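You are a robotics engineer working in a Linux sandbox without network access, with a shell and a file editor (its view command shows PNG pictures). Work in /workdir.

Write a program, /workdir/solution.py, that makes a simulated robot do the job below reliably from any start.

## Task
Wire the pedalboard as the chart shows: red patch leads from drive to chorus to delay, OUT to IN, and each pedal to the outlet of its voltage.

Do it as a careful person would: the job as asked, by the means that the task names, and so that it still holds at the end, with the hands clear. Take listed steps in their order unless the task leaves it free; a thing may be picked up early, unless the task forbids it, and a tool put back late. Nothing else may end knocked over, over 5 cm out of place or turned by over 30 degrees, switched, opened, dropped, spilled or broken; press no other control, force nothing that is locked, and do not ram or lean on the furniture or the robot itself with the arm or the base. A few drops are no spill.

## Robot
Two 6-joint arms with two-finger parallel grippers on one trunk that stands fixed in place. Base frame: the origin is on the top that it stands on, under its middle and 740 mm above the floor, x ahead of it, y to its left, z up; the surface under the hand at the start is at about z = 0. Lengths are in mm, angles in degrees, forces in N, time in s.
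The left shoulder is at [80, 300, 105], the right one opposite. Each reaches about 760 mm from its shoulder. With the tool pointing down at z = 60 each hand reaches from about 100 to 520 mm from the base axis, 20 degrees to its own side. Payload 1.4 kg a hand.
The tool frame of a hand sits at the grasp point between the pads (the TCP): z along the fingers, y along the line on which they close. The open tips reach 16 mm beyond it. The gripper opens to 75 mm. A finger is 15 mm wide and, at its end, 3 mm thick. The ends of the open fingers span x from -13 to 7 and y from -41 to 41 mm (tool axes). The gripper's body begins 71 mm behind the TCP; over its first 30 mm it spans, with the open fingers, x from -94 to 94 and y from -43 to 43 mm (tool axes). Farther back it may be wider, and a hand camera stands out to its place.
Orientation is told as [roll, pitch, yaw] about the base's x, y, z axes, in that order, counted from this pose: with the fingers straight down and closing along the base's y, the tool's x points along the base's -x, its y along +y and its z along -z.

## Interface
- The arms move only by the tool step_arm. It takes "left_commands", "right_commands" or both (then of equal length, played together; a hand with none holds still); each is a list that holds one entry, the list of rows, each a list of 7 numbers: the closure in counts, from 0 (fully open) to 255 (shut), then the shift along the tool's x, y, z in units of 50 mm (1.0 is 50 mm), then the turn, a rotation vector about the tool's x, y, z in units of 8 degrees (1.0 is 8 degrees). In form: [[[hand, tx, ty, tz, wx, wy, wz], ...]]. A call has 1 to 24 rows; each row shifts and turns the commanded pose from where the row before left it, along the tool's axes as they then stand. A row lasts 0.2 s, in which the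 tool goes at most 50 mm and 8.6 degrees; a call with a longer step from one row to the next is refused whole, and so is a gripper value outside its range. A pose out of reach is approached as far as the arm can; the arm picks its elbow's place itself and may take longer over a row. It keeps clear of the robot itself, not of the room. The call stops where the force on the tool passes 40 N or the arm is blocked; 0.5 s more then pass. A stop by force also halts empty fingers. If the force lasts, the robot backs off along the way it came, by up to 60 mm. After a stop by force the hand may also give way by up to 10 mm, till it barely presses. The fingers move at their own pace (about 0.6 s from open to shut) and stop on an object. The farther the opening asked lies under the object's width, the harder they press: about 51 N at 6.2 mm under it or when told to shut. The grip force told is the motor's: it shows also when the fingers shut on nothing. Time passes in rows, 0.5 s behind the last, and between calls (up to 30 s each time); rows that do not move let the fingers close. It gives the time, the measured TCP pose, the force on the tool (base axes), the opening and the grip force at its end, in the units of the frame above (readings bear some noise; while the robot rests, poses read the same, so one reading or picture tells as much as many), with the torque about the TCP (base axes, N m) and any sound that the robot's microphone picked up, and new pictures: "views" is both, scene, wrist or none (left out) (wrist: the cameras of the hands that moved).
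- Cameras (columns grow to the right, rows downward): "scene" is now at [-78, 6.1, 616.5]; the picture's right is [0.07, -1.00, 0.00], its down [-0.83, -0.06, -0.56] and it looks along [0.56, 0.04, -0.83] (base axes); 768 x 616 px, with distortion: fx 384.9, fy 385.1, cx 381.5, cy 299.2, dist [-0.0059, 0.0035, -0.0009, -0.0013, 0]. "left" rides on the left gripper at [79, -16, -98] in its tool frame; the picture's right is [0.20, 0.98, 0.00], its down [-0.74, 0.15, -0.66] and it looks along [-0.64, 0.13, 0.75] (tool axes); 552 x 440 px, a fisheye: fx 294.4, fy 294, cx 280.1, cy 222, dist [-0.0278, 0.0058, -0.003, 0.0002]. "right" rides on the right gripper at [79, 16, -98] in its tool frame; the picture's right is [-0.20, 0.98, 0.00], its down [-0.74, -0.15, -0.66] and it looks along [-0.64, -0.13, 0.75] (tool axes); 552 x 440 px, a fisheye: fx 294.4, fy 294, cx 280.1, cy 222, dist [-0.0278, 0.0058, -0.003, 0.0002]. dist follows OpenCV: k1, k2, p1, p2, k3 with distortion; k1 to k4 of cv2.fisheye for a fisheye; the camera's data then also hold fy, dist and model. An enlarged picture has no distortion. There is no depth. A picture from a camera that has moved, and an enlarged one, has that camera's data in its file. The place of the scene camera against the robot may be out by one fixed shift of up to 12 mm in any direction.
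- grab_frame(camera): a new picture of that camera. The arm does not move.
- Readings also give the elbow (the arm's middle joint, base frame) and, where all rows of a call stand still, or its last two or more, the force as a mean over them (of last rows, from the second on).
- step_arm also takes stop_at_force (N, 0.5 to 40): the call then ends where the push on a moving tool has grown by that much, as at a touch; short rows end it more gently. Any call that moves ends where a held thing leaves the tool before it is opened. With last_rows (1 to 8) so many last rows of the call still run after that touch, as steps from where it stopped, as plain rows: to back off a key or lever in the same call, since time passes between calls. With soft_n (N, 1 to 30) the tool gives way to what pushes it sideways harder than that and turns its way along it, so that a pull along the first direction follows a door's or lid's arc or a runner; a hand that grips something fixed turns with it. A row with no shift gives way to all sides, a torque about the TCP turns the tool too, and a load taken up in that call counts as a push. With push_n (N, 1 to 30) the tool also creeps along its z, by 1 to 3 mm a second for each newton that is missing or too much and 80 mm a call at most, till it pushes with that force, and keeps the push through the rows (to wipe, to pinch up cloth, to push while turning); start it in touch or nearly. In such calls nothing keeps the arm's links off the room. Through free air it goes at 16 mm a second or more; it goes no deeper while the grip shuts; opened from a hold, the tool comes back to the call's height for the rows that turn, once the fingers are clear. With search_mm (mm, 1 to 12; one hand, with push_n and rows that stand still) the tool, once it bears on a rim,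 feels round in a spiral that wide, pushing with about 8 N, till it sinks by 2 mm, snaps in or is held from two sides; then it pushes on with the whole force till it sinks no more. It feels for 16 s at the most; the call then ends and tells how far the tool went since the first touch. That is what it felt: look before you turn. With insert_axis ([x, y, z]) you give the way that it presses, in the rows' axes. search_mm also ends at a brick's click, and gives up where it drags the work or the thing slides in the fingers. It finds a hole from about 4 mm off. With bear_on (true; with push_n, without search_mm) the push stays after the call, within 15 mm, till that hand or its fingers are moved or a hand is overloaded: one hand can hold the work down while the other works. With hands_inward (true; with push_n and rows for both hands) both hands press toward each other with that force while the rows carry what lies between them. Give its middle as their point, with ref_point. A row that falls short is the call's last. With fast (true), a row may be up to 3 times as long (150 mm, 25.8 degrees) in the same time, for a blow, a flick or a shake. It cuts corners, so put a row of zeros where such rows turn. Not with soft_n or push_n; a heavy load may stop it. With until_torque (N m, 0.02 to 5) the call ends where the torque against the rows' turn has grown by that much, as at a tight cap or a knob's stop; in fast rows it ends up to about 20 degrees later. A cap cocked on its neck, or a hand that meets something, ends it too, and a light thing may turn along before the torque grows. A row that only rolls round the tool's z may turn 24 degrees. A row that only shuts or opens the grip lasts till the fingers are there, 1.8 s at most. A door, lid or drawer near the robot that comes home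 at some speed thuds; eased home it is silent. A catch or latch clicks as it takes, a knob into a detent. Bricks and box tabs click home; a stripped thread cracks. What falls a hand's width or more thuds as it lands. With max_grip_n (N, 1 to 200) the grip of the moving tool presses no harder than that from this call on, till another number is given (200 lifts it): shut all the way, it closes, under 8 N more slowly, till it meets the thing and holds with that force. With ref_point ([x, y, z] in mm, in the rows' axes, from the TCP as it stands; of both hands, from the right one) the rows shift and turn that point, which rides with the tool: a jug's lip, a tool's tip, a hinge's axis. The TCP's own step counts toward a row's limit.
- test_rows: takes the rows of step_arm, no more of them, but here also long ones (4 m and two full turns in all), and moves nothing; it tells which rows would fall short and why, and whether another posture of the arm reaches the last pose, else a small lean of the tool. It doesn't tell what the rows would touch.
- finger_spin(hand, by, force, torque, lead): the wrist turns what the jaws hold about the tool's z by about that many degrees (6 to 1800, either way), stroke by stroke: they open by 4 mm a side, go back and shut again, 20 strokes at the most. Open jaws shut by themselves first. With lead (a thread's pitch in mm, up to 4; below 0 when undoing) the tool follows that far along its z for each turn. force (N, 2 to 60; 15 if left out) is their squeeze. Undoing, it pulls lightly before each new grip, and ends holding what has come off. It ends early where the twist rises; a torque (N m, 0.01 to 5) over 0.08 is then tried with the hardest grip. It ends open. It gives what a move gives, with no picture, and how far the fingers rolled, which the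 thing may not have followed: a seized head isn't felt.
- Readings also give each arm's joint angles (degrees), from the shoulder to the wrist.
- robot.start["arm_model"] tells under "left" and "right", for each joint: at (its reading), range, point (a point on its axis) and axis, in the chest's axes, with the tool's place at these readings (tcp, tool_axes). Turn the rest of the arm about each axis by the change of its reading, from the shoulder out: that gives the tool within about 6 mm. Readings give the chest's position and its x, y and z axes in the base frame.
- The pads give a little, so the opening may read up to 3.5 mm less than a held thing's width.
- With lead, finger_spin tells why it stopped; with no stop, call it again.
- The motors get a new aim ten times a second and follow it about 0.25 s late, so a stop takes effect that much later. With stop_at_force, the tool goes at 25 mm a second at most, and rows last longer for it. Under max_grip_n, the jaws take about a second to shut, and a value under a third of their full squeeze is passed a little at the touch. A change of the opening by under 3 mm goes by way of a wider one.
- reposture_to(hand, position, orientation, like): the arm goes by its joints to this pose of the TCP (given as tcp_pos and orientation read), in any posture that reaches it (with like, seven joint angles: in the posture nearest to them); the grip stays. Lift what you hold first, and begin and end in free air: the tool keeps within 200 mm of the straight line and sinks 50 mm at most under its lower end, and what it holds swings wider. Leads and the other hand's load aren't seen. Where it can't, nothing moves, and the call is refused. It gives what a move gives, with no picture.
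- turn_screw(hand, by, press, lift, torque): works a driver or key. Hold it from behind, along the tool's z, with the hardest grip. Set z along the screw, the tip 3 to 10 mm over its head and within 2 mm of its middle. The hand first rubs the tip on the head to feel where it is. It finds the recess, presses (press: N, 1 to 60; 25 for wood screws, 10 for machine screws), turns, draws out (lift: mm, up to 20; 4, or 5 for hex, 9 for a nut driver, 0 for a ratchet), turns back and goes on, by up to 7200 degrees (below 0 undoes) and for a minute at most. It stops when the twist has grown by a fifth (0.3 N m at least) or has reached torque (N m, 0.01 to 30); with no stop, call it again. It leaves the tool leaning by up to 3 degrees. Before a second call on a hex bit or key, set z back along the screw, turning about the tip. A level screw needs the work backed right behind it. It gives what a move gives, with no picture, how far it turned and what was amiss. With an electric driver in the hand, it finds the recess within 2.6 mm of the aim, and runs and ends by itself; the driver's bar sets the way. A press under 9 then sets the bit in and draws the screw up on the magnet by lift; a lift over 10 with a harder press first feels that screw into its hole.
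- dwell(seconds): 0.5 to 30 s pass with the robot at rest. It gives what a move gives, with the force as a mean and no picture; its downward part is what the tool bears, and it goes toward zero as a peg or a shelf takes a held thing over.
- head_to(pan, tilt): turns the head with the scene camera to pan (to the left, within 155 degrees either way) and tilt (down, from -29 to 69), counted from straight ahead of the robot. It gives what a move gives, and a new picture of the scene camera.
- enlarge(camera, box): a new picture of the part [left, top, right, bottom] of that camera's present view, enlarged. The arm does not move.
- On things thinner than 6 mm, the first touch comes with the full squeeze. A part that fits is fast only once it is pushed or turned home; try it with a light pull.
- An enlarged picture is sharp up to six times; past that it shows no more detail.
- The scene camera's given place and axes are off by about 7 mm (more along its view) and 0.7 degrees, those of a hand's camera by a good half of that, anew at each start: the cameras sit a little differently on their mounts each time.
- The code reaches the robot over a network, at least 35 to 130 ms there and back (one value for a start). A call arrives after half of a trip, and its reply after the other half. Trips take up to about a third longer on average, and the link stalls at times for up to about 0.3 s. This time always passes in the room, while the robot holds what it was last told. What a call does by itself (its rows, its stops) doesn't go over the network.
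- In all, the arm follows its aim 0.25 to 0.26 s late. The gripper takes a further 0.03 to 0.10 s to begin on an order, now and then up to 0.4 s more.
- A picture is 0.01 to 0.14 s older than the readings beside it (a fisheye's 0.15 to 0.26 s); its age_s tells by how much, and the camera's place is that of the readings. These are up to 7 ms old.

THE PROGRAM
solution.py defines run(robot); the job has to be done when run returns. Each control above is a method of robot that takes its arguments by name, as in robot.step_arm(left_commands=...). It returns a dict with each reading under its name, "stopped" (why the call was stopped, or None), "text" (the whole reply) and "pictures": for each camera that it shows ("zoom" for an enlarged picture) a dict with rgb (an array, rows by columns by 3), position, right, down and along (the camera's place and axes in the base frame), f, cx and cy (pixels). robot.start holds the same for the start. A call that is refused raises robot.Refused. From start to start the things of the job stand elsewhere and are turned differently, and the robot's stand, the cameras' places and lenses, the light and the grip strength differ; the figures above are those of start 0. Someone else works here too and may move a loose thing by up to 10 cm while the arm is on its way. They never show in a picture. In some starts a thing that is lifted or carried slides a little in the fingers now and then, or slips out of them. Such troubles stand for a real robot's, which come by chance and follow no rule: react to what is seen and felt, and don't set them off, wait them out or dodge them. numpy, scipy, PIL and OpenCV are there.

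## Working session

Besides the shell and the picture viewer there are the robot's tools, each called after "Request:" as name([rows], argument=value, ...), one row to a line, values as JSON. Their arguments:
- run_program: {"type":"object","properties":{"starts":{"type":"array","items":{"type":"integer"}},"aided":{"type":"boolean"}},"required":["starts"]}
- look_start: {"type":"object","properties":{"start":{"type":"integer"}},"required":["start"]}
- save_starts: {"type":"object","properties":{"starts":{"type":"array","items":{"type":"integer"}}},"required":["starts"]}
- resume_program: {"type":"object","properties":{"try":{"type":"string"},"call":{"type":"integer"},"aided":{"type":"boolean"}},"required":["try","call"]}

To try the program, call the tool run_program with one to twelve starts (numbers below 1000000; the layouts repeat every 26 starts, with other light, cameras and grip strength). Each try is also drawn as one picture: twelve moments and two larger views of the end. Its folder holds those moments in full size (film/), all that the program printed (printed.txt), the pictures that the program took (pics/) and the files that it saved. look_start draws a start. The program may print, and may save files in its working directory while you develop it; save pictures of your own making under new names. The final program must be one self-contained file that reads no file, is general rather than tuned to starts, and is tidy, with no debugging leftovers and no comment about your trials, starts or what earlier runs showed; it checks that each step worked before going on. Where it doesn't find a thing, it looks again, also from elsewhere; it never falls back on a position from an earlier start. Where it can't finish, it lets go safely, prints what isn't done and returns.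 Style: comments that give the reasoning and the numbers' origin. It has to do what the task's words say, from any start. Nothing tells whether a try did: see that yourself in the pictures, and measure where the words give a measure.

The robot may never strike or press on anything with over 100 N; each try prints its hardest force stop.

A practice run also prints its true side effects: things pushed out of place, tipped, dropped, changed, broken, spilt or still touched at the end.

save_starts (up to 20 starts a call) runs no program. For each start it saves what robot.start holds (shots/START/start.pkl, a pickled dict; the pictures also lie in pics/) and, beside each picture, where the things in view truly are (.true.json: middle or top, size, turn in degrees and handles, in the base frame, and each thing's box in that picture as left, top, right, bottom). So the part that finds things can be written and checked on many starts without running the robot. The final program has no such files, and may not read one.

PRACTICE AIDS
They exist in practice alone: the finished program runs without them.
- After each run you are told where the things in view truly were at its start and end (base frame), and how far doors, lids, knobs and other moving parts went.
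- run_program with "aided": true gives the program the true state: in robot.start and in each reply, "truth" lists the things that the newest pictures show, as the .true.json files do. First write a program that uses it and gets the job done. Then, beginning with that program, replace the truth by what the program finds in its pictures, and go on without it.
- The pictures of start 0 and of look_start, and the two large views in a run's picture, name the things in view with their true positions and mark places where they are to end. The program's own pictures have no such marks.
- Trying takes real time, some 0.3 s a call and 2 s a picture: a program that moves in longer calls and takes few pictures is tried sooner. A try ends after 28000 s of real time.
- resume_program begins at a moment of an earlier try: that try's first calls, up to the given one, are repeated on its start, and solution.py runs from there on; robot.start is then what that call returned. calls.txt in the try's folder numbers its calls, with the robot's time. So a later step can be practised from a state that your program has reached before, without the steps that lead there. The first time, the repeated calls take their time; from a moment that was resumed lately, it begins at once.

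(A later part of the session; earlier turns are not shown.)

```bash
cd /workdir && cat src/60_bench.py src/70_hand.py
```

```text
# ---------------------------------------------------------------------------------------------
# The bench: what is known of the scene, and how it is kept up to date
# ---------------------------------------------------------------------------------------------
def hand_points(opening):
    """Points on the outside of the fingers, the gripper's body, its camera and the wrist (tool axes)."""
    points = [(x, side * (opening / 2 + out), CORNER[2] - up)
              for up in (0, 7, 15, 25, 40, 60) for side in (-1, 1) for out in (0, 3 + 0.4 * up)
              for x in np.linspace(-1 - 0.75 * up, 6 + 0.3 * up, 4)]
    points += itertools.product((-94, -60, -25, 10), (-48, 0, 48), (-71, -130))
    points += itertools.product((71, 105), (-33, 0, 33), (-88, -122))
    return np.array(points, float)


class Bench:
    def __init__(self, robot):
        self.robot = robot
        self.left, self.right = self.arms = [Arm(robot, side) for side in ("left", "right")]
        self.left.other, self.right.other = self.right, self.left
        self.ends = [End(kind) for kind in [PATCH] * 4 + [BARREL] * 6]
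        for k, end in enumerate(self.ends):
            end.mate = self.ends[k ^ 1]
        self.scene = self.views = self.overhead = None
        self.labels = []
        self.misses = []                          # where fingers have come down in vain

    @property
    def filled(self):
        return {end.socket: end for end in self.ends if end.socket}

    @property
    def marks(self):
        return [mark for mark in HOLES if mark.socket not in self.filled] + self.labels

    def enlarge_table(self, wide):
        """Three-fold enlargements of the table: left and right in front of the board, and beside it."""
        return [enlarged(self.robot, "scene", wide, wide.pixels(np.array([x, y, 0.0])), np.array([256, 205]))
                for x, y in ((-130, 130), (-130, -280), (110, -370))]

    def find_frame(self):
        """Find the board for the first time, turning the head if it has to. Returns the pictures."""
        for pan, tilt in ((0, 56), (15, 52), (-15, 52), (0, 45)):
            wide = View(self.robot.head_to(pan=pan, tilt=tilt)["pictures"]["scene"])
            board = find_board(wide)
            if board is None:
                continue
            wide.pose = board.inv() @ wide.told
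            coarse_register(wide, [12, 12, 12, 0.8, 0.8, 0.8])
            views = self.enlarge_table(wide)
            if len(register(views[:2], self.marks, [10, 10, 10, 0.5, 0.5, 0.5], (8, 3))) < 6:
                continue
            wide.pose = views[2].pose = views[0].pose
            self.labels = print_marks(views[:2])
            base = wide.pose @ wide.told.inv()    # the robot stands on the same table, so it is level
            board = base.inv()
            for arm in self.arms:
                arm.base = Pose(turn(heading(board.R[:, 0]) * Z), board.p * [1, 1, 0]).inv()
            self.scene = wide
            return views
        raise Setback("the pedalboard isn't in sight")

    def follow_frame(self):
        """The head stands still, so what its pictures show to have changed is the board's slide
        over the table. The frame goes with the board. Returns the pictures, None if it is lost."""
        wide = View(self.robot.grab_frame(camera="scene")["pictures"]["scene"])
        wide.pose = before = self.scene.pose
        flat = [15, 15, 0.01, 0.001, 0.001, 3]
        for search in (False, True):
            if search:
                wide.pose = self.left.base.inv() @ before
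                board = find_board(wide)
                if board is None:
                    return None
                wide.pose = board.inv() @ wide.pose
                coarse_register(wide, [20, 20, 0.01, 0.001, 0.001, 2])
            views = self.enlarge_table(wide)
            if len(register(views[:2], self.marks, flat, (8, 3))) >= 8:
                wide.pose = views[2].pose = views[0].pose
                for arm in self.arms:
                    arm.base = wide.pose @ before.inv() @ arm.base
                self.scene = wide
                return views
        return None

    def look_down(self, place):
        """A map of the table round a place, from a hand camera 230 mm above it. None if none gets there."""
        options = [(arm, tool_pose([*(place + 30 * way_of(yaw)), 130], yaw)) for arm in self.arms for yaw in range(-90, 91, 30)]
        options = [(arm, tool) for arm, tool in options if arm.slack(tool) > 6 and self.room(tool, OPEN) > 15]
        if not options:
            return None
        arm, tool = max(options, key=lambda option: option[0].slack(option[1]))
        arm.move(tool, speed=48, rest=2)
        view = arm.zoom(place @ [X, Y] + 70 * np.array([X, -X, Y, -Y]))
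        arm.park()
        return Overhead([view])

    def look(self, closer_at=()):
        """Take the arms out of the way, and find the board and all loose plugs."""
        closer = [maps for maps in map(self.look_down, closer_at) if maps]
        for arm in self.arms:
            arm.park()
        views = (self.scene and self.follow_frame()) or self.find_frame()
        self.overhead, self.views = Overhead(views + [self.scene]), views
        for hole, view in itertools.product(HOLES, views[:2]):    # a plug can be pulled out again by its cable
            if hole.socket in self.filled and hole.find(view, 2.5, tones(view)[0]) is not None:
                print("SETBACK came out", hole.socket)
                self.filled[hole.socket].unplug()
        for kind in (PATCH, BARREL):
            ends = [end for end in self.ends if end.kind is kind]
            if not all(end.socket for end in ends):
                identify(self.overhead, ends, {end: self.projected(end) for end in ends if end.socket}, closer)

    def projected(self, end):
        """Where a plug in a socket shows in the table's plane."""
        kind = end.kind
        boot = self.overhead.shows_at(SOCKETS[end.socket] + (kind.home - kind.length) * X)
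        return Lying(kind, boot + (kind.body / 2 + 10) * X, 0.0)

    def depths(self):
        """How deep each plug sits in its socket, by six-fold enlargements; None where it is gone."""
        depths, no_hand = {}, Pose(p=-1000 * Z)
        for name, (y, *_) in BOXES.items():
            ends = [end for socket, end in self.filled.items() if socket[0] == name]
            if ends:
                view = enlarged(self.robot, "scene", self.scene, self.scene.pixels([-20, y, SOCKET_Z]), np.array([128, 103]))
                register([view], self.marks, [0.5, 0.5, 0.5, 0.05, 0.05, 0.05], (2.5,))
            for end in ends:
                home = Pose(p=SOCKETS[end.socket] + MOUTH + end.kind.home * X)
                plug, strength = fit_plug(view, end.kind, home, [5, 0.5, 0.5, 1, 1], no_hand, 0)
                print("   depth", end.socket, round(strength, 2), plug.minus(home))
                depths[end] = plug.p[0] if strength > 0.17 else None
        return depths

    def sight(self, arm, rough=False):
        """The tool's true pose by the marks that its camera sees; None if they aren't found.
        rough: the arm's model may still be centimetres off, so begin with the boxes' colours."""
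        view = arm.view()
        believed = view.pose
        if rough:
            coarse_register(view, [15, 15, 15, 3, 3, 3])
        found = register([view], self.marks, [5, 5, 5, 2, 2, 2] if rough else [3, 3, 3, 1, 1, 1], (12, 6, 2.5))
        print("   sight", arm.side, len(found), view.pose.minus(believed))
        if len(found) < (8 if rough else 4) or all(mark.socket for _, mark, _ in found):
            return None                           # holes alone could be taken for their neighbours
        return view.pose @ arm.mount.inv()

    def find_fingertips(self, arm):
        """The fingers are what stays dark in pictures from several places over the table; their
        tips show where the camera truly sits."""
        out = 1 if arm is self.left else -1
        arm.opening, brightest = 70, 0
        for k, (x, y) in enumerate(((235, 160), (215, 120), (245, 90), (225, 50), (250, 130), (225, 190), (210, 80))):
            go(arm, arm.base @ tool_pose([x, y * out, 90], -45 * out), speed=48, rest=2)
            tips = arm.zoom(arm.pose([CORNER + 40 * Y, CORNER - 40 * Y]))
            tips.rgb = brightest = np.maximum(brightest, tips.rgb)
            tips.pose = arm.mount
            shift = fingertip_shift(tips, arm.gap)
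            print("   tips", shift)
            if k >= 2 and shift is not None:
                arm.mount = arm.mount.shifted(-shift)
                return
        raise Setback(f"the {arm.side} camera doesn't show the fingertips clearly")

    def calibrate(self, arm):
        """Look at the board from several postures, to learn the arm's errors."""
        self.find_fingertips(arm)
        out = 1 if arm is self.left else -1
        middle = BOXES["chorus" if arm is self.left else "delay"][0]
        for x, aside, z, yaw, pitch in ((-170, 70, 90, 10, 5), (-110, 120, 100, -25, 20), (-100, 30, 110, 0, 20),
                                        (-140, -20, 130, 15, 25), (-190, 110, 90, -10, 0), (-130, 60, 90, -15, 15)):
            tool = tool_pose([x, middle + aside * out, z], yaw * out, pitch)
            if len(arm.sights) < 3 and arm.slack(tool) > 3:
                go(arm, tool, speed=48, rest=2)
                tool = self.sight(arm, rough=not arm.sights)
                if tool is not None:
                    arm.learn(tool @ arm.mount)
        print("   errors", arm.errors)

    def obstacles(self):
        """Boxes (low corner, high corner) that the hands must keep out of."""
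        boxes = [BOARD,
                 ((175, -220, 0), (400, 220, 320)),               # the chart behind it
                 ((-900, -900, 0), (900, -590, 900))]             # the wall on its right
        for name, (y, half, depth, top, _) in BOXES.items():
            boxes.append(((0, y - half, 0), (depth, y + half, top)))
            if name in PEDALS:                    # knobs and switch
                boxes.append(((22, y - half, 0), (depth, y + half, top + 22)))
        for socket, end in self.filled.items():
            y, r = SOCKETS[socket][1], end.kind.radius
            boxes.append(((end.kind.home - end.kind.length, y - r, 0), (0, y + r, SOCKET_Z + r)))
            if end.kind is PATCH:                 # its stiff cable stands out before it bends
                boxes.append(((-70, y - 2, 0), (0, y + 2, SOCKET_Z)))
        return np.array(boxes, float)

    def room(self, tool, opening):
        """The least distance between the hand in this pose and an obstacle."""
        points, boxes = tool(hand_points(opening))[:, None], self.obstacles()
        gaps = np.maximum(np.maximum(boxes[:, 0] - points, points - boxes[:, 1]), 0)
        return np.linalg.norm(gaps, axis=-1).min()


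# ---------------------------------------------------------------------------------------------
# What a hand does with a plug or a cable
# ---------------------------------------------------------------------------------------------
HOVER = 24.0                                      # fingertips over the table for a close look: 10 above a plug
CARRY = 70.0                                      # a carried plug's height: the fingers clear plugged ones by 17
LIFT = 50.0                                       # the least by which an arm must be able to rise from a grip
FLEX = 0.3                                        # mm that the readings run ahead for each newton of push
LIGHT, FIRM = 12, 200                             # grips (N): a thin cable would vanish in hard-pressed pads
FINGER = 22.5                                     # a finger leaning 20 degrees meets a box this far ahead of CORNER


def fingers_at(point, yaw, pitch):
    """The tool's pose with its fingertips' corners at this point."""
    return tool_pose(point, yaw, pitch) @ Pose(p=-CORNER)


def grip_on(kind, s, pitch, reverse=False):
    """A lying plug's pose in tool axes, with the fingertips on the table s mm behind its tip."""
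    return fingers_at(np.zeros(3), 180 * reverse, pitch).inv() @ plug_pose([s, 0, kind.radius], 0)


def opening_for(radius):
    return 2 * radius + 10                        # 5 mm a side: twice the error after a close look


def raised(pose, z):
    return Pose(pose.R, pose.p * [1, 1, 0] + z * Z)


def above(arm, tool, z):
    """The pose raised to this height, or as far as the arm reaches there."""
    return next((raised(tool, h) for h in np.arange(z, tool.p[2], -10) if arm.slack(raised(tool, h)) > 1), tool)


def go(arm, *goals, **options):
    """A move through free air."""
    stopped = arm.move(*goals, **options)
    miss = goals[-1].minus(arm.pose)
    if stopped and (stopped != "out of reach" or np.linalg.norm(miss[:3]) > 8):
        raise Setback(f"the {arm.side} arm was stopped ({stopped})")
    if np.linalg.norm(miss[:3]) > 20 or np.linalg.norm(miss[3:]) > 8:
        arm.move(arm.pose, free=False)            # give way, or it would spring off once it lets go
        raise Setback(f"the {arm.side} arm was held back")


def come_over(arm, tool):
    """Bring the empty hand to just above a pose, from well above the knobs."""
    go(arm, above(arm, tool, 125), tool.shifted(HOVER * Z), speed=45, rest=2)


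def come_down(arm, tool):
    """Lower the open fingers to a pose on the table. Returns whether they got there, rather than
    onto a plug. Aimed 1 mm into the table, the soft joints rest them on it with a few newtons."""
    for height in (HOVER - 5, HOVER - 8, -1):
        if arm.creep(tool.shifted(height * Z)):
            raise Setback(f"the {arm.side} arm was stopped on its way down")
        print("   down", height, arm.pose.minus(tool.shifted(height * Z)), arm.force)
    return arm.pose.p[2] - tool.p[2] < 5.5


def check_hold(arm, radius):
    """The pads give, so the opening reads up to 3 mm under the width of what they hold."""
    if not max(0.3, 2 * radius - 3.2) < arm.gap < 2 * radius + 0.5:
        raise Setback(f"the {arm.side} hand holds {arm.gap:.1f} mm instead of {2 * radius:.1f}")


def close_look(arm, kind, guess, sigma):
    """The plug's pose in an enlarged picture of the hand camera."""
    view = arm.zoom(guess([0 * X, -kind.length * X]))
    plug, strength = fit_plug(view, kind, guess, sigma, arm.pose, arm.gap)
    print("   fit", round(strength, 2), guess.R.T @ (plug(-kind.back * X) - guess(-kind.back * X)), guess.R.T @ plug.minus(guess)[3:])
    note("fit", view=view.pose, kind=kind.name, guess=guess, plug=plug, tool=arm.pose, gap=arm.gap, sigma=sigma)
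    if strength < 0.3:
        raise Setback(f"the {kind.name} plug isn't where it should be")
    return plug


def find_cable(arm, kind, tool):
    """How far to the side of the fingertips' place a cable lies. Red and black are both dark in
    green; the best line of a cable's width counts, the nearer the better."""
    centre, step, r = tool(CORNER) + kind.cable_radius * Z, 0.4, kind.cable_radius
    view = arm.zoom(centre + np.outer([-20, 20], tool.R[:, 1]))
    offsets, best = np.arange(-40, 41) * step, (0.35, None)
    for angle in range(-24, 25, 8):
        aside = about(Z, angle) @ tool.R[:, 1]
        green = np.nan_to_num(view.sample(grid(centre, aside, np.cross(Z, aside), 16, 7, step))[..., 1])
        dark = ramp(green / (np.percentile(green, 80) + 1), 0.75, 0.45).mean(0)
        band = np.convolve(dark, np.abs(offsets) < r, "same") * step / (2 * r)
        flanks = np.interp(offsets + np.array([[-2 * r - 1], [2 * r + 1]]), offsets, band)
        score = band - 0.3 * flanks.sum(0) - (offsets / 22) ** 2 - (angle / 80) ** 2
        if score.max() > best[0]:
            best = score.max(), offsets[score.argmax()] * aside
    print("   cable at", best)
    if best[1] is None:
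        raise Setback(f"the {kind.name} cable isn't where it should be")
    return best[1]


def let_go(arm):
    """Open just enough and rise straight up."""
    arm.grip(min(arm.gap + 9, OPEN) if arm.opening == 0 else arm.opening)
    tool = arm.pose
    arm.move(above(arm, tool, tool.p[2] + 20), above(arm, tool, max(tool.p[2] + 25, 120)), speed=30, rest=0)


def pick(arm, end, held, height):
    """Take a lying plug, so that it has the pose `held` in tool axes, and lift it to a height."""
    kind, lying = end.kind, end.seen
    tool = lying.pose @ held.inv()
    come_over(arm, tool)
    for again in (True, False):
        plug = close_look(arm, kind, lying.pose, [5, 5, 2.5, 2, 6])
        middle = plug(-(kind.pin + kind.body / 2) * X)
        lying = Lying(kind, middle, heading(plug.R[:, 0]))
        tool = lying.pose.shifted((middle[2] - kind.radius) * Z) @ held.inv()
        end.stirred = end.mate.stirred = True
        if come_down(arm, tool) or not again:
            break
        go(arm, arm.pose.shifted(15 * Z), tool.shifted(HOVER * Z), speed=15, rest=2)
    arm.grip(0, max_grip_n=FIRM)
    check_hold(arm, kind.radius)
    # Near the board it may lie under the deck or a plugged plug, so draw it out low first.
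    x, y = lying.at(np.array([0, kind.length])).T
    out = tool.shifted([-max(0, x.max() + 48) * (np.abs(y).min() < BOARD[1][1] and x.min() < 0), 0, 5])
    go(arm, tool.shifted(3 * Z), out, above(arm, out, tool.p[2] + height), speed=22, rest=0)
    print("   gap", arm.gap)
    check_hold(arm, kind.radius)


def lay(arm, end, held, spot, via=()):
    """Put the held plug down at a spot, without a drop."""
    tool = spot.pose @ held.inv()
    go(arm, *[plug @ held.inv() for plug in via], tool.shifted(LIFT * Z), speed=30, rest=0)
    check_hold(arm, end.kind.radius)
    end.places.append(spot)
    arm.move(tool.shifted(10 * Z), tool, speed=15, free=False)
    let_go(arm)


def tow(arm, end, tool, goal):
    """Pinch a lead's cable and draw it low over the table, so that the plug follows from under
    whatever lies on it. 15 mm clears other cables and plugs."""
    come_over(arm, tool)
    tool = tool.shifted(find_cable(arm, end.kind, tool))
    end.stirred = end.mate.stirred = True
    come_down(arm, tool.shifted(-0.5 * Z))
    arm.grip(0, max_grip_n=LIGHT)
    print("   cable", arm.gap, arm.pose.minus(tool), arm.force)
    check_hold(arm, end.kind.cable_radius)
    go(arm, tool.shifted(15 * Z), goal.shifted((15 + tool(CORNER)[2]) * Z), goal.shifted(3 * Z), speed=16, free=False)
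    print("   towed", arm.gap, arm.pose.minus(goal), arm.force)
    let_go(arm)


class Plugging:
    """A plug in the hand on its way into a socket, steered by the hand camera."""

    def __init__(self, bench, arm, end, socket, held):
        self.bench, self.arm, self.end, self.socket, self.held = bench, arm, end, socket, held
        self.kind, self.mouth = end.kind, Pose(p=SOCKETS[socket] + MOUTH)
        self.error = np.zeros(6)                  # the plug's true pose against the arm's model of it
        self.misjudged = np.zeros(3)              # where the camera shows the plug, against where it is

    def tool_at(self, depth, aside=np.zeros(3)):
        return self.mouth.shifted(depth * X + aside).nudged(-self.error) @ self.held.inv()

    def felt(self):
        """The tip's place against the socket's mouth, by the readings."""
        return (self.arm.pose @ self.held).p + self.error[:3] - self.mouth.p

    def seen(self, learn=False):
        """The same by the camera, which also brings the error up to date."""
        arm, tool = self.arm, self.bench.sight(self.arm)
        if tool is None:
            raise Setback("the hand camera doesn't find the board where it was")
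        if learn and np.linalg.norm(tool.p - arm.pose.p) < 8:
            arm.learn(tool @ arm.mount)
        self.error = (tool @ self.held).shifted(-self.misjudged).minus(arm.pose @ self.held)
        print("   tip", (tool @ self.held).minus(self.mouth), arm.force, arm.gap)
        return self.felt()

    def pushing(self, depth, force, speed, aside=np.zeros(3)):
        return self.arm.rows_through(self.tool_at(depth + FLEX * force, aside), speed=speed, push=(force * X, self.held.p))

    def look_at_grip(self):
        """See how the plug really sits in the fingers."""
        arm = self.arm
        check_hold(arm, self.kind.radius)
        self.held = arm.pose.inv() @ close_look(arm, self.kind, arm.pose @ self.held, [3.5, 0.8, 2, 4, 1.5])
        if -self.held.inv()(CORNER)[0] < self.kind.home + FINGER:
            raise Setback("the grip is too near the tip for the plug to go home")

    def approach(self, via, height):
        """Come down before the socket, once the board is seen to be still in its place."""
        arm, rise = self.arm, (height - SOCKET_Z) * Z
        depth = next((d for d in (-28, -22) if arm.room(self.tool_at(d, rise)) > 10), -16)
        go(arm, *[plug @ self.held.inv() for plug in via], self.tool_at(depth, rise), speed=30, rest=2)
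        check_hold(arm, self.kind.radius)
        self.seen()
        go(arm, self.tool_at(-16), rest=2)

    def set_in(self):
        """Set the tip into the mouth; its chamfer finds the hole from 2 mm off. The push comes
        only then, as in free air the wrist would carry the tip upwards."""
        arm = self.arm
        self.look_at_grip()
        self.seen(learn=True)
        go(arm, self.tool_at(-13), self.tool_at(-9), speed=6, rest=2)
        self.seen()
        for step in range(5):
            depth = self.felt()[0]
            if depth > -3:                        # no room left to line up in
                go(arm, self.tool_at(-12), self.tool_at(-9), speed=6)
            arm.creep(self.tool_at(max(self.felt()[0] + 1.5, -6)), 6)
            print("   before", self.felt())
            if np.linalg.norm(self.felt()[1:]) < 0.7 + 0.15 * step:
                break
        arm.creep(self.tool_at(3), 4)
        print("   touched", self.felt())
        arm.play(self.pushing(3.5, 2, 3) + arm.still(2))
        print("   entered", self.felt())

    def press(self):
        """Push till the plug snaps home. The aim sweeps ahead at a steady force, which keeps the
        wrist from bending and jamming the pin. Over 16 N the board would slide. Between the pushes
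        the arm relaxes, which lets a tip on the rim slide in. Returns the depth that it gets to."""
        arm, kind, depth = self.arm, self.kind, self.felt()[0]
        self.end.socket, self.end.seen, self.end.home = self.socket, None, False
        for k, force in enumerate(kind.forces):
            stopped = arm.play(self.pushing(depth - 1, force, 4) + self.pushing(kind.home + 1, force, 2.2) + arm.still(1))
            heard = arm.heard
            print("   pushed", force, self.felt(), arm.force, arm.heard, stopped)
            arm.play(self.pushing(min(self.felt()[0] - FLEX * force, kind.home), 0, 4) + arm.still(1))
            depth = kind.home if "snap" in heard + arm.heard else self.seen()[0]
            self.end.home = depth > kind.home - 0.7
            if self.end.home or depth < (0.5, 3.5, 3.5)[k]:
                break
        return depth

    def insert(self):
        """Bring the plug from before its socket into it, and let go."""
        for _ in range(3):
            self.set_in()
            depth = self.press()
            if depth >= 3.5:
                return let_go(self.arm)
            # The tip stands on the face, so whatever depth the camera showed was its own error,
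            # which lies along its line of sight.
            self.end.socket = None
            ray = self.mouth.p - (self.arm.pose @ self.arm.mount).p
            self.misjudged = self.misjudged + np.clip(depth, -2.5, 2.5) * ray / ray[0]
            print("   on the rim", depth, self.misjudged)
            go(self.arm, self.tool_at(-16), speed=8, rest=2, free=False)
        raise Setback(f"the {self.kind.name} plug doesn't enter its socket")

    def take_again(self, depth):
        """Take hold of a plug that sits part of the way in its socket."""
        arm = self.arm
        arm.opening = opening_for(self.kind.radius)
        come_over(arm, self.tool_at(depth))
        self.seen()
        plug = close_look(arm, self.kind, self.tool_at(depth) @ self.held, [4, 1, 1, 2, 2])
        tool = plug @ self.held.inv()
        go(arm, tool.shifted(HOVER * Z), tool, speed=12)
        arm.grip(0, max_grip_n=FIRM)
        check_hold(arm, self.kind.radius)
```

```bash
cd /workdir && cat src/80_plan.py src/90_job.py; cat rec.py dev.py d3.py sm.py tops.py
```

```text
# ---------------------------------------------------------------------------------------------
# Weighing moves. Costs are in rough units of risk: 0 is a clean move, 4 is as bad as a move more.
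# ---------------------------------------------------------------------------------------------
NEVER = 1000.0
TABLE_X, TABLE_Y = TABLE[..., 0], TABLE[..., 1]


def leeway(arm, tool):
    """Degrees left to the arm's nearest joint limit, at a pose and on rising from it."""
    return np.minimum(arm.slack(tool), arm.slack(tool.shifted(LIFT * Z)))


def toll(slack):
    """What a pose costs an arm: nothing well within its joints' ranges, NEVER at their ends."""
    return np.where(slack < 4, NEVER, 2 * ramp(slack, 15, 0))


def strain(arm, tool):
    return toll(leeway(arm, tool))


def socket_strain(arm, kind, socket, held):
    way = [[x, 0, z] for x in (kind.home + 4, -16) for z in (0, CARRY - SOCKET_Z)]
    return toll(arm.slack(Pose(p=SOCKETS[socket] + way) @ held.inv()).min())


def paint(image, points, width, value):
    cv2.polylines(image, [np.stack(cells(points)[::-1], -1)], False, value, int(width))


def distances(taken):
    """From each cell to the nearest taken one; below zero within them."""
    inside, outside = (cv2.distanceTransform(m.astype(np.uint8), cv2.DIST_L2, 3) for m in (taken, ~taken))
    return outside - inside


class Move:
    """Something an arm could do with a loose end: "plug" it in, "carry" it to a spot, or "tow" it.
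    tools: where the hand takes hold, and where it lets go."""

    def __init__(self, cost, what, end, arm, tools, **details):
        self.what, self.end, self.arm, self.tools = what, end, arm, tools
        self.held = self.socket = self.spot = self.opening = None
        self.cost = float(cost) + 1.5 * end.tried.count(what)      # don't go on with what doesn't help
        self.__dict__.update(details)


class Ground:
    """The table as it matters to one loose end: what else lies there, and what can be done with it.

    socket: where it is to go next, if anywhere. reserved: a map of where it must not lie."""

    def __init__(self, bench, end, socket=None, reserved=False):
        self.bench, self.end, self.kind, self.socket = bench, end, end.kind, socket
        self.grip = grip_on(end.kind, end.kind.grips[0], 20)
        self.takers = [arm for arm in bench.arms if socket and any(
            socket_strain(arm, end.kind, socket, grip_on(end.kind, end.kind.grips[0], pitch)) < NEVER
            for pitch in (20, 30))] or bench.arms
        maps = bench.overhead.maps
        self.things = (np.maximum(maps["solid"], maps["red"]) > 0.5).astype(np.uint8)
        for other in bench.ends:
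            if other.socket:                      # the map shows raised cables out of their place
                paint(self.things, SOCKETS[other.socket] - [0 * X, 1.5 * other.kind.length * X], 5, 1)
            elif other.seen:
                paint(self.things, other.seen.at(np.array([4, other.kind.back - 4])), 2 * other.kind.radius, 1)
        self.all = distances(self.things > 0)
        self.others = self.without((end, 130))
        # Besides, a plug is hard to take within 45 mm of the board or where it can't be seen.
        self.barred = (maps["hidden"] > 0) | reserved | ((TABLE_X > -30) & (np.abs(TABLE_Y) < 268))
        self.barred |= (TABLE_X < bench.left.base.p[0] + 90) | (TABLE_Y < -520)

    def without(self, *parts):
        """The map of things without some plugs, each with a length of its cable, and their shadows."""
        things = self.things.copy()
        for end, length in parts:
            if end.seen and not end.socket:
                paint(things, end.seen.at(np.array([2, end.kind.length - 4])), 2 * end.kind.radius + 6, 0)
                paint(things, end.cable[:int(length / LINK)], 2 * end.kind.cable_radius + 5, 0)
        return cv2.morphologyEx(things, cv2.MORPH_OPEN, disc(3)) > 0

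    def awkward(self, free, plugs):
        """How hard a stack of lying plugs would be to take for the socket, given a map of free distances."""
        room = free[cells(plugs.at(np.linspace(0, self.kind.length, 5)[:, None]))].min(0)
        tool = plugs.pose @ self.grip.inv()
        slack = np.max([leeway(arm, tool) for arm in self.takers], 0)
        return np.maximum(0, 28 - room) / 4 + (9 if self.socket else 4) * ramp(slack, 30, 0) ** 2

    def crowding(self, s, reverse):
        """What it costs that other things lie where the fingers come down, or across the plug."""
        plug, r = self.end.seen, self.kind.radius
        along, aside = np.meshgrid(s + (1 if reverse else -1) * np.arange(-3, 15.0), np.arange(r + 4, r + 11))
        under = max(self.others[cells(plug.at(along) + side * aside[..., None] * way_of(plug.yaw + 90))].mean()
                    for side in (-1, 1))
        along, aside = np.meshgrid(np.arange(4, self.kind.length), [-r - 5, r + 5])
        across = self.others[cells(plug.at(along) + aside[..., None] * way_of(plug.yaw + 90))].any(1).all()
        return 16 * under + 3 * across

    def opening(self, move):
        """The fingers come down as wide apart as the neighbours allow, up to 11 mm a side."""
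        towing, tool = move.what == "tow", move.tools[0]
        radius, things = (self.kind.cable_radius, self.things) if towing else (self.kind.radius, self.others)
        for opening in (2 * radius + 22, 2 * radius + 16):
            aside = np.arange(radius + 7, opening / 2 + 7)
            under = tool(list(itertools.product((-6, 0, 6, 10), np.r_[-aside, aside], CORNER[2:])))
            if not things[cells(under)].any() and self.bench.room(tool, opening) > 5:
                return opening
        return opening_for(radius)

    def missed(self, point):
        """What it costs to take hold where that has failed before."""
        return 4 * sum(np.linalg.norm(point - miss) < 15 for miss in self.bench.misses)

    def grips(self):
        """The ways to take the plug: cost, arm, its pose in tool axes, and whether it can go into
        a socket when held so."""
        kind, plug = self.kind, self.end.seen
        for reverse, pitch in itertools.product((False, True), (20, 30, 8)):
            options = []
            for s in kind.grips:
                s -= 14 * reverse                 # the pads reach about that far ahead of their corners
                held = grip_on(kind, s, pitch, reverse)
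                room = self.bench.room(plug.pose @ held.inv(), opening_for(kind.radius))
                options.append((self.crowding(s, reverse) + self.missed(plug.at(s)) + 0.2 * len(options)
                                + max(0, 5 - room) / 2 + NEVER * (room < 0.5), held))
            cost, held = min(options, key=lambda option: option[0])
            for arm in self.bench.arms:
                total = cost + abs(pitch - 20) / 12 + strain(arm, plug.pose @ held.inv()) + 20 * max(0, 0.75 - plug.score)
                if total < NEVER:
                    yield total, arm, held, pitch >= 20 and not reverse

    def reach_of_cable(self, points, length):
        """The cost of drawing a point of the lead to these places, with that much cable to its mate."""
        mate = self.end.mate
        if not mate.socket:
            return 0.0
        span = np.linalg.norm(points - SOCKETS[mate.socket][:2] - (self.kind.home - self.kind.length) * X[:2], axis=-1)
        return 50 * np.maximum(0, (span + 20) / max(length, 1) - 0.8)

    def over_loops(self, points):
        """The cost of drawing a power lead to these places across the red loops, which would prop it up."""
        if self.kind is PATCH or not self.bench.ends[0].socket:
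            return 0.0
        mate = self.end.mate
        anchor = SOCKETS[mate.socket][:2] - 60 * X[:2] if mate.socket else (mate.seen or self.end.seen).middle
        red = cv2.dilate(self.bench.overhead.maps["red"], disc(21)) > 0.5
        return 12.0 * red[cells(np.linspace(points, anchor, 40))].any(0)

    def carries(self, cost, arm, held):
        """The best spots to lay the plug with this grip."""
        kind, plug = self.kind, self.end.seen
        spots = np.array(list(itertools.product(range(-70, -300, -15), range(-440, 300, 15), range(-100, 101, 20))), float)
        middles, yaws = spots[:, :2], spots[:, 2]
        laid, swing = Lying(kind, middles, yaws), (plug.yaw - yaws + 180) % 360 - 180
        sprung = Lying(kind, middles, yaws + np.clip(0.4 * swing, -40, 40))       # let go, the cable turns it back
        free = distances(self.others | self.barred)
        total = (np.maximum(self.awkward(free, laid), self.awkward(free, sprung))
                 + np.linalg.norm(middles - plug.middle, axis=1) / 150 + np.abs(swing) / 70
                 + self.reach_of_cable(laid.at(kind.length), kind.cable) + strain(arm, laid.pose @ held.inv())
                 + self.over_loops(laid.at(kind.length)))
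        for k in np.argsort(total)[:30]:
            spot = Lying(kind, middles[k], yaws[k])
            tools = [plug.pose @ held.inv(), spot.pose @ held.inv()]
            if total[k] < NEVER and self.bench.room(tools[1], opening_for(kind.radius)) > 8:
                yield Move(cost + 3 + total[k], "carry", self.end, arm, tools, held=held, spot=spot)

    def tows(self, with_mate=False):
        """The best ways to tow the plug by its cable. Like a trailer, the piece from the pinch to
        the plug swings into line with the pull: tan(a / 2) shrinks by e for each of its lengths."""
        end, kind, line = self.end, self.kind, self.end.cable
        free = distances(self.without((end, kind.cable), *[(end.mate, 0)] * int(with_mate)) | self.barred)
        ways, lengths = (a.ravel() for a in np.meshgrid(np.arange(0, 360, 15.0), np.arange(30, 240, 25.0)))
        pulls, options = lengths[:, None] * way_of(ways), []

        def trail(plug, pinch, arc):
            rod = pinch - plug.middle
            askew = (heading(rod) - ways + 180) % 360 - 180
            swing = np.degrees(2 * np.arctan(np.tan(np.radians(askew / 2)) * np.exp(-lengths / np.linalg.norm(rod)))) - askew
            taut = (np.abs(askew) < 80) & (np.linalg.norm(rod) > 0.7 * (arc + kind.body / 2 + 10))
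            middles = np.where(taut[:, None], pinch + pulls - np.linalg.norm(rod) * way_of(heading(rod) + swing), plug.middle)
            return taut, Lying(kind, middles, plug.yaw + swing * taut), swing

        for i in range(4, len(line) - 3, 2):
            pinch, yaw, rest = line[i], heading(line[i - 2] - line[i + 2]), kind.cable - i * LINK
            if self.all[cells(pinch)] > 1 or self.bench.overhead.maps["hidden"][cells(pinch)]:
                continue
            fingers = pinch + np.array([-10, 10])[:, None] * way_of(yaw + 90)
            taut, plugs, swing = trail(end.seen, pinch, i * LINK)
            cost = (self.awkward(free, plugs) + lengths / 150 + np.abs(swing) / 40 + i * LINK / 300 + NEVER * ~taut
                    + self.reach_of_cable(pinch + pulls, rest) + self.missed(pinch) + self.over_loops(pinch + pulls)
                    + 1.5 * max(0, 7 - self.all[cells(fingers)].min())            # a neighbour could be caught
                    + (max(0, 120 - rest) / 8 if end.mate.socket else 0))         # there it hangs in the air
            if with_mate:
                mates = trail(end.mate.seen, pinch, rest)[1]
                cost += self.awkward(free, mates) + np.maximum(0, 30 - np.linalg.norm(mates.middle - plugs.middle, axis=1)) / 2
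            for arm, way in itertools.product(self.bench.arms, (yaw, yaw + 180)):
                first = strain(arm, fingers_at([*pinch, 0], way, 5))
                if first < NEVER:
                    total = cost + first + strain(arm, fingers_at(np.c_[pinch + pulls, 0 * ways], way + swing, 5))
                    options += [(total[k], arm, pinch, way, pulls[k], swing[k], plugs.middle[k], plugs.yaw[k])
                                for k in np.argsort(total)[:10] if total[k] < NEVER]
        for cost, arm, pinch, yaw, pull, swing, *spot in sorted(options, key=lambda option: option[0])[:250]:
            tools = [fingers_at([*(pinch + t * pull), 0], yaw + t * swing, 5) for t in np.linspace(0, 1, 5)]
            if all(self.bench.room(tool, opening_for(kind.cable_radius)) > 4 for tool in tools):
                yield Move(3.5 + cost, "tow", end, arm, tools, spot=Lying(kind, *spot))

    def all_carries(self):
        best = {}
        for cost, arm, held, _ in sorted(self.grips(), key=lambda grip: grip[0]):
            best.setdefault((arm, held.R[0, 0] > 0), (cost, arm, held))
        return [move for grip in best.values() for move in itertools.islice(self.carries(*grip), 3)]

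    def moves(self):
        """All that is worth weighing for this end."""
        moves = []
        for cost, arm, held, forward in self.grips() if self.socket else []:
            cost += socket_strain(arm, self.kind, self.socket, held) if forward else NEVER
            if cost < NEVER:
                moves.append(Move(cost, "plug", self.end, arm, [self.end.seen.pose @ held.inv()], held=held, socket=self.socket))
        moves = [move for move in moves if move.arm.clears(move.tools)]
        if not any(move.cost < 3.5 for move in moves):
            moves += self.all_carries() + list(itertools.islice(self.tows(), 8))
        return moves


# ---------------------------------------------------------------------------------------------
# The job
# ---------------------------------------------------------------------------------------------
# The chart: patch leads from OUT to IN; the supply's outlets are 12 V, 18 V and 9 V from the left,
# and drive, chorus and delay take 9 V, 12 V and 18 V. The red leads come first, as the power
# leads will lie across them. Of these the longest run leads, so that no fixed cable takes up its
# slack. Each connection begins at its right socket, which leaves the other plug free on the left.
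CHART = [(PATCH, ("delay", IN), ("chorus", OUT)), (PATCH, ("chorus", IN), ("drive", OUT)),
         (BARREL, ("supply", 2), ("drive", POWER)), (BARREL, ("supply", 0), ("chorus", POWER)),
         (BARREL, ("supply", 1), ("delay", POWER))]
PATCH_ZONE = (TABLE_Y > -40) & (TABLE_X < 0)      # where the red leads are handled, and end as loops


def in_the_way(end):
    return end.seen is not None and end.kind is BARREL and PATCH_ZONE[cells(end.seen.middle + 8 * Y[:2])]


def caught(bench, end):
    """Does the end's cable run over or under the board?"""
    return end.seen is not None and distances(bench.overhead.board)[cells(end.cable)].min() < 7


def best_of(moves):
    """The cheapest move that keeps the arm clear of the robot itself."""
    return next((move for move in sorted(moves, key=lambda move: move.cost) if move.arm.clears(move.tools)), None)


def off_the_supply(bench, loose):
    """A move that draws a lead off the supply, if it lies over it with its plugs behind the board.
    It is pinched on the blank strip between the supply's name and its voltages. None if there is no need."""
    y, half, _, top, _ = BOXES["supply"]
< truncated lines 256-355 >
... end.seen and end.mate.seen and len(end.mate.cable) > 10:
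            line = end.cable = end.mate.cable[::-1]
            yaw = heading(line[0] - line[2])
            end.seen = Lying(end.kind, line[0] + (end.kind.body / 2 + 10) * way_of(yaw), yaw)
            move = best_of(itertools.islice(Ground(bench, end).tows(), 8))
    return move


def perform(bench, move):
    end, arm, plug = move.end, move.arm, move.end.seen
    end.tried.append(move.what)
    print("STEP", move.what, bench.ends.index(end), end.seen.middle, round(end.seen.yaw), arm.side, "cost", round(move.cost, 1),
          move.socket if move.what == "plug" else (move.spot.middle.round().tolist(), round(move.spot.yaw)),
          (move.tools[0](CORNER)[:2].round().tolist(), move.tools[-1](CORNER)[:2].round().tolist()) if move.what == "tow" else
          ("pitch", round(np.degrees(np.arcsin(move.held.R[2, 0]))), "rev" * bool(move.held.R[0, 0] > 0)))
    # A plug from beside the board goes round the corner rather than drag its cable over the boxes.
    via, height = [plug_pose([-50, plug.middle[1], CARRY], plug.yaw)] if plug.middle[0] > -20 else [], CARRY
    if move.what == "plug" and end.kind is PATCH and not end.mate.socket:
        # The stiff red lead moves as a U. Drawn in low from the left, its other plug lags on that side.
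        height = SOCKET_Z + 10
        ways = (plug_pose([x, SOCKETS[move.socket][1] + aside, 30], 0)
                for aside in (100, 70, 40) for x in (min(plug.middle[0] + 30, -90), -90, -65, -45))
        via = [way for way in ways if arm.slack(way @ move.held.inv()) > 12][:1]
    bench.misses.append(move.tools[0](CORNER)[:2])
    arm.opening = move.opening or Ground(bench, end).opening(move)
    print("   opening", arm.opening)
    if move.what == "tow":
        tow(arm, end, move.tools[0], move.tools[-1])
        end.places.append(move.spot)
        bench.misses.pop()
        return
    pick(arm, end, move.held, 25 if height < CARRY else CARRY - end.kind.radius)
    try:
        if move.what == "carry":
            lay(arm, end, move.held, move.spot, via)
        else:
            plugging = Plugging(bench, arm, end, move.socket, move.held)
            plugging.approach(via, height)
            plugging.insert()
    except Setback:
        if arm.opening == 0 and arm.gap > 3 and not end.socket:   # lay it where it is easy to take again
            end.seen = plug
            spot = next((carry.spot for carry in Ground(bench, end, move.socket).carries(0, arm, move.held)), plug)
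            back = (arm.pose @ move.held).shifted(-20 * X)
            lay(arm, end, move.held, spot, [back, raised(back, CARRY)])
        raise
    bench.misses.pop()


def hands_off(bench):
    """After a setback: lower what a hand still holds, let go and rise."""
    for arm in bench.arms:
        if not arm.parked:
            tip = arm.pose(CORNER)
            try:
                if arm.opening == 0 and arm.gap > 0.3 and tip[2] > 20 and tip[0] < -45:
                    arm.move(arm.pose.shifted((5 - tip[2]) * Z), speed=20, free=False)
                let_go(arm)
            except Setback as setback:
                print("SETBACK2", setback)


def reseat(bench):
    """Check all plugged ends, and push home the first that isn't. Returns whether all were home."""
    for end, depth in bench.depths().items():
        if depth is None:
            end.socket = None
            return False
        if depth < end.kind.home - (3.0 if end.home else 1.5):
            held = grip_on(end.kind, end.kind.grips[0], 20)
            arm = min(bench.arms, key=lambda arm: socket_strain(arm, end.kind, end.socket, held))
            print("STEP reseat", end.socket, depth)
            plugging = Plugging(bench, arm, end, end.socket, held)
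            plugging.take_again(depth)
            plugging.press()
            let_go(arm)
            return False
    return True


def run(robot):
    bench = Bench(robot)
    bench.look()
    for arm in bench.arms:
        bench.calibrate(arm)
        arm.park()
    for _ in range(STEPS):
        note("look", bench=bench)
        if len(bench.filled) >= ENOUGH and all(end.socket for end in bench.ends[:4]):
            break
        try:
            if all(end.socket for end in bench.ends) or not all(end.home for end in bench.filled.values()):
                if reseat(bench):
                    for end in bench.filled.values():
                        end.home = True
                    if len(bench.filled) == len(bench.ends):
                        print("DONE")
                        break
            else:
                move = next_move(bench) or search(bench)
                if move is None:
                    print("STUCK")
                    break
                perform(bench, move)
        except Setback as setback:
            print("SETBACK", setback)
            hands_off(bench)
        bench.look()
    note("look", bench=bench)
import pickle, glob as _glob, os as _os
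def _loadlog(run):
    d=_glob.glob(f'/workdir/runs/{run}*')[0]
    log=pickle.load(open(d+'/log.pkl','rb'))
    fs={}
    for f in sorted(_glob.glob(d+'/pics/*.png'),key=lambda f:int(_os.path.basename(f).split('_')[0])):
        fs.setdefault(f[:-4].split('_')[-1],[]).append(f)
    for n,k,r in log[::-1]:
        for c,p in r.get('pictures',{}).items():
            if 'file' not in p: p['file']=fs[c].pop()
    return log
class Rec:
    def __init__(s,robot,resume=None):
        s.robot=robot; s.Refused=robot.Refused; s.old=[]
        if resume:
            s.old=_loadlog(resume[0])[:resume[1]+1]; s.start=s.fat(s.old.pop(0)[2])
        else: s.start=robot.start
        s.log=[('start',{},s.slim(s.start))]
    def fat(s,r):
        return dict(r,pictures={c:dict(p,rgb=cv2.imread(p['file'])[:,:,::-1].copy()) for c,p in r['pictures'].items()})
    def slim(s,r):
        return {k:({c:{a:b for a,b in p.items() if a!='rgb'} for c,p in v.items()} if k=='pictures' else v) for k,v in r.items()}
    def __getattr__(s,n):
        def f(**k):
            if s.old:
                n0,k,r=s.old.pop(0); assert n0==n,(n0,n,len(s.log)); r=s.fat(r)
            else: r=getattr(s.robot,n)(**k)
            s.log.append((n,k,s.slim(r))); return r
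        return f
    def save(s): pickle.dump(s.log,open('log.pkl','wb'))
def _top(o,plugs=(),lines=()):
    im=np.ascontiguousarray(o.rgb.copy())
    P=lambda p:tuple(int(v) for v in cells(p)[::-1])
    for k,l in enumerate(lines):
        if l is not None:
            for p in l[::2]: cv2.circle(im,P(p),1,[(0,255,255),(255,0,255),(255,255,0),(255,255,255),(80,160,255)][k//2%5],-1)
    for p in plugs:
        if p: cv2.line(im,P(p.at(0.)),P(p.at(p.kind.length)),(0,255,0),1); cv2.circle(im,P(p.at(0.)),2,(0,255,0),-1)
    im=np.ascontiguousarray(im[::-1,::-1])
    for k,p in enumerate(plugs):
        if p:
            c=P(p.at(-8.)); cv2.putText(im,'%d'%k,(im.shape[1]-c[0],im.shape[0]-c[1]),0,.45,(255,255,255),1)
    return im.clip(0,255).astype(np.uint8)
_run=run
def run(robot):
    global print, note
    import builtins, traceback, time
    np.set_printoptions(precision=1,suppress=True,linewidth=200)
    robot=Rec(robot,globals().get('RESUME'))
    out=open('out.txt','w'); notes=[]
    plain=lambda v:(v.R,v.p) if isinstance(v,Pose) else v
    def print(*a):
        t=[r['t'] for _,_,r in robot.log if 't' in r][-1]
        builtins.print(f'[{len(robot.log)-1} {t:.0f}s]',*a,file=out,flush=True)
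    def note(what,bench=None,**k):
        n=len(robot.log)-1
        if bench:
            cv2.imwrite(f'top_{n:03d}.jpg',_top(bench.overhead,[e.seen for e in bench.ends],[None if e.socket else e.cable for e in bench.ends])[...,::-1])
            k=dict(scene=bench.scene.pose,base=bench.left.base,sockets=[e.socket for e in bench.ends],errors=[a.errors for a in bench.arms],
                ends=[(e.seen and (e.seen.middle,e.seen.yaw,e.seen.score),e.cable,[t if isinstance(t,str) else (t[0],t[1].side) for t in e.tried],e.home) for e in bench.ends])
            print('look base',bench.left.base.p[:2],round(heading(bench.left.base.R[:,0]),1),[None if e.socket else e.seen and round(float(e.seen.score),2) for e in bench.ends])
        notes.append((what,n,{a:plain(b) for a,b in k.items()}))
    try: _run(robot)
    except Exception: print(traceback.format_exc())
    finally: robot.save(); pickle.dump(notes,open('notes.pkl','wb'))
import glob, pickle, json, sys, os
_src=''.join(open(f).read() for f in sorted(glob.glob('/workdir/src/*.py')))
open('/workdir/all_src.py','w').write(_src)
exec(compile(_src,'/workdir/all_src.py','exec'))
np.set_printoptions(precision=2,suppress=True,linewidth=220)
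def loadpic(f):
    f=f[:-4] if f.endswith('.png') else f
    p=json.load(open(f+'.json')); p['rgb']=cv2.imread(f+'.png')[:,:,::-1].copy(); return p
_r=open('/workdir/rec.py').read();exec(_r[:_r.index('class Rec')]);loadlog=_loadlog
def V(p):
    if 'rgb' not in p: p=dict(p,rgb=cv2.imread(p['file'])[:,:,::-1].copy())
    return View(p)
def save(im,name='a'):
    cv2.imwrite(f'/workdir/v/{name}.png',np.nan_to_num(im).clip(0,255).astype(np.uint8)[...,::-1] if im.ndim==3 else np.nan_to_num(im).clip(0,255).astype(np.uint8))
def tile(ims,cols):
    h=max(i.shape[0] for i in ims);w=max(i.shape[1] for i in ims)
    out=np.zeros((h*((len(ims)+cols-1)//cols),w*min(cols,len(ims)),3),np.float32)
    for k,i in enumerate(ims):
        if i.ndim==2:i=np.dstack([i]*3)
        out[k//cols*h:k//cols*h+i.shape[0],k%cols*w:k%cols*w+i.shape[1]]=np.nan_to_num(i)
    return out
def toolpose(r,h): return Pose(Rotation.from_euler('xyz',r[h+'_orientation'],degrees=True).as_matrix()@DOWN,r[h+'_tcp_pos'])
def draw_plug(v,kind,pose,tool=None,gap=0,col=(0,255,0),im=None):
    im=v.rgb.copy() if im is None else im
    pts,_,_=outline(kind,pose.inv()(v.pose.p))
    hid=behind_fingers((tool.inv()@pose)(pts),tool.inv()(v.pose.p),gap) if tool is not None else np.zeros(len(pts),bool)
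    for p,hh in zip(v.pixels(pose(pts)),hid): cv2.circle(im,tuple(int(round(x)) for x in p),1,(0,0,255) if hh else col,-1)
    return im
def commands(log,h):
    "commanded pose after each call"
    cmd=toolpose(log[0][2],h); out={}
    for i,(n,k,r) in enumerate(log):
        if n=='step_arm' and h+'_commands' in k:
            for row in k[h+'_commands'][0]: cmd=cmd@Pose(turn(np.array(row[4:])*8),np.array(row[1:4])*50)
            out[i]=cmd
        if n=='step_arm' and r['stopped']: cmd=toolpose(r,h)
        if n=='reposture_to' and k['hand']==h: cmd=Pose(Rotation.from_euler('xyz',k['orientation'],degrees=True).as_matrix()@DOWN,k['position'])
    return out
def notes(run): return pickle.load(open(glob.glob(f'/workdir/runs/{run}*')[0]+'/notes.pkl','rb'))
def note(*a,**k): pass
def pic(log,i):
    p=log[i][2]['pictures']; return V(next(iter(p.values())))
def labels_of(log):
    i=[i for i,l in enumerate(log) if l[0]=='head_to'][0]
    s=pic(log,i); B=find_board(s); s.pose=B.inv()@s.told; coarse_register(s,[12]*3+[.8]*3)
    zs=[pic(log,i+k) for k in (1,2,3)]
    for z in zs: z.pose=s.pose
    register(zs[:2],HOLES,[10]*3+[.5]*3,(8,3)); return print_marks(zs[:2]),zs
def look_of(run,n):
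    log=loadlog(run); k=[k for w,i,k in notes(run) if w=='look' and i==n][0]
    vs=[pic(log,j) for j in [i for i in range(n+1) if log[i][0]=='enlarge' and log[i][1]['camera']=='scene'][-3:]]
    for v in vs: v.pose=Pose(*k['scene'])
    return Overhead(vs),vs,k
from d2 import *
class Fake:
    def __init__(s,start): s.start=start
    def test_rows(s,**k): return {'text':''}
_logs={}
def bench_at(run,n):
    "the bench at the look that ended with call n"
    run=run.replace('/','_start')
    if run not in _logs: _logs.clear(); _logs[run]=loadlog(run),notes(run)
    log,nts=_logs[run]; st=log[0][2]; st=dict(st,pictures={c:dict(p,rgb=cv2.imread(p['file'])[:,:,::-1]) for c,p in st['pictures'].items()})
    b=Bench(Fake(st)); k=[k for w,i,k in nts if w=='look' and i==n][0]
    zs=[pic(log,j) for j in [i for i in range(n+1) if log[i][0]=='enlarge' and log[i][1]['camera']=='scene' and log[i][1]['box'][2]-log[i][1]['box'][0]>200][-3:]]
    w=[i for i in range(n+1) if log[i][0]=='head_to' or log[i][0]=='grab_frame' and log[i][1]['camera']=='scene'][-1]
    vs=zs+[pic(log,w)]
    for v in vs: v.pose=Pose(*k['scene'])
    b.scene=vs[-1]; b.views=vs; b.overhead=Overhead(vs); b.truth=log[w][2].get('truth')
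    for arm in b.arms: arm.base=Pose(*k['base'])
    for e,s in zip(b.ends,k['sockets']): e.socket=s
    if 'ends' in k:
        for e,(seen,cable,tried,home) in zip(b.ends,k['ends']):
            e.seen=seen and Lying(e.kind,*seen); e.places=[e.seen]*bool(seen); e.cable=cable; e.home=home; e.tried=[t if isinstance(t,str) else (t[0],getattr(b,t[1])) for t in tried]
        for arm,err in zip(b.arms,k['errors']): arm.errors=err
    else:
        for kind in (PATCH,BARREL):
            es=[e for e in b.ends if e.kind is kind]
            if not all(e.socket for e in es): identify(b.overhead,es,{e:b.projected(e) for e in es if e.socket})
    return b
def desc(b,m):
    if m is None: return None
    e=m.end
    return (m.what,b.ends.index(e),e.seen.middle.round().tolist(),round(e.seen.yaw),m.arm.side[0],round(float(m.cost),1),m.socket if m.what=='plug' else (m.spot.middle.round().tolist(),round(m.spot.yaw)),(m.tools[0](CORNER)[:2].round().tolist(),m.tools[-1](CORNER)[:2].round().tolist()) if m.what=='tow' else '')
import sys,glob,re
for d in sorted(glob.glob(f'runs/{sys.argv[1]}*'),key=lambda d:int(d.split('start')[1])):
    out=[]
    for l in open(d+'/out.txt'):
        m=re.match(r'\[(\d+) \d+s\] (STEP|SETBACK|DONE|STUCK|SEARCH|Trace)(.*)',l)
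        if not m: 
            if re.match(r'\w*Error',l): out.append(l.strip())
            continue
        n,w,r=m.groups(); r=r.split()
        if w=='STEP':
            if r[0]=='reseat': out.append(f'{n}:RESEAT'); continue
            c=r[r.index('cost')+1]; arm=r[r.index('cost')-1][0]
            out.append(f"{n}:{r[0][0].upper()}{r[1]}{arm}{'~' if 'rev' in l else ''}"+(f'({float(c):.0f})' if float(c)>7 else ''))
        elif w=='SETBACK': out.append('!'+' '.join(x for x in r if x not in('the','left','right'))[:34]+'!')
        else: out.append(w)
    s=int(d.split('start')[1]); print(f'{s}/L{s%26}',' '.join(out))
from dev import *
# tops.py RUN[:call,call..] ...   (the last look up to that call; -1 = last)
ims=[]
for a in sys.argv[1:]:
    run,_,calls=a.partition(':')
    d=glob.glob(f'runs/{run.replace("/","_start")}*')[0]; num=lambda f:int(f.split('_')[-1][:-4]); fs=sorted(glob.glob(d+'/top_*.jpg'),key=num)
    if calls: fs=[fs[int(c)] if int(c)<0 else [f for f in fs if num(f)<=int(c)][-1] for c in calls.split(',')]
    for f in fs:
        im=cv2.imread(f)[:,:,::-1][150:610,110:900].copy(); cv2.putText(im,run.split('/')[-1]+':'+f.split('_')[-1][:-4],(5,20),0,.7,(255,255,255),2); ims.append(im)
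k=1 if len(ims)<=4 else .66
save(tile([cv2.resize(im,None,fx=k,fy=k,interpolation=cv2.INTER_AREA) for im in ims],min(len(ims),2 if len(ims)<=4 else 3)))
```

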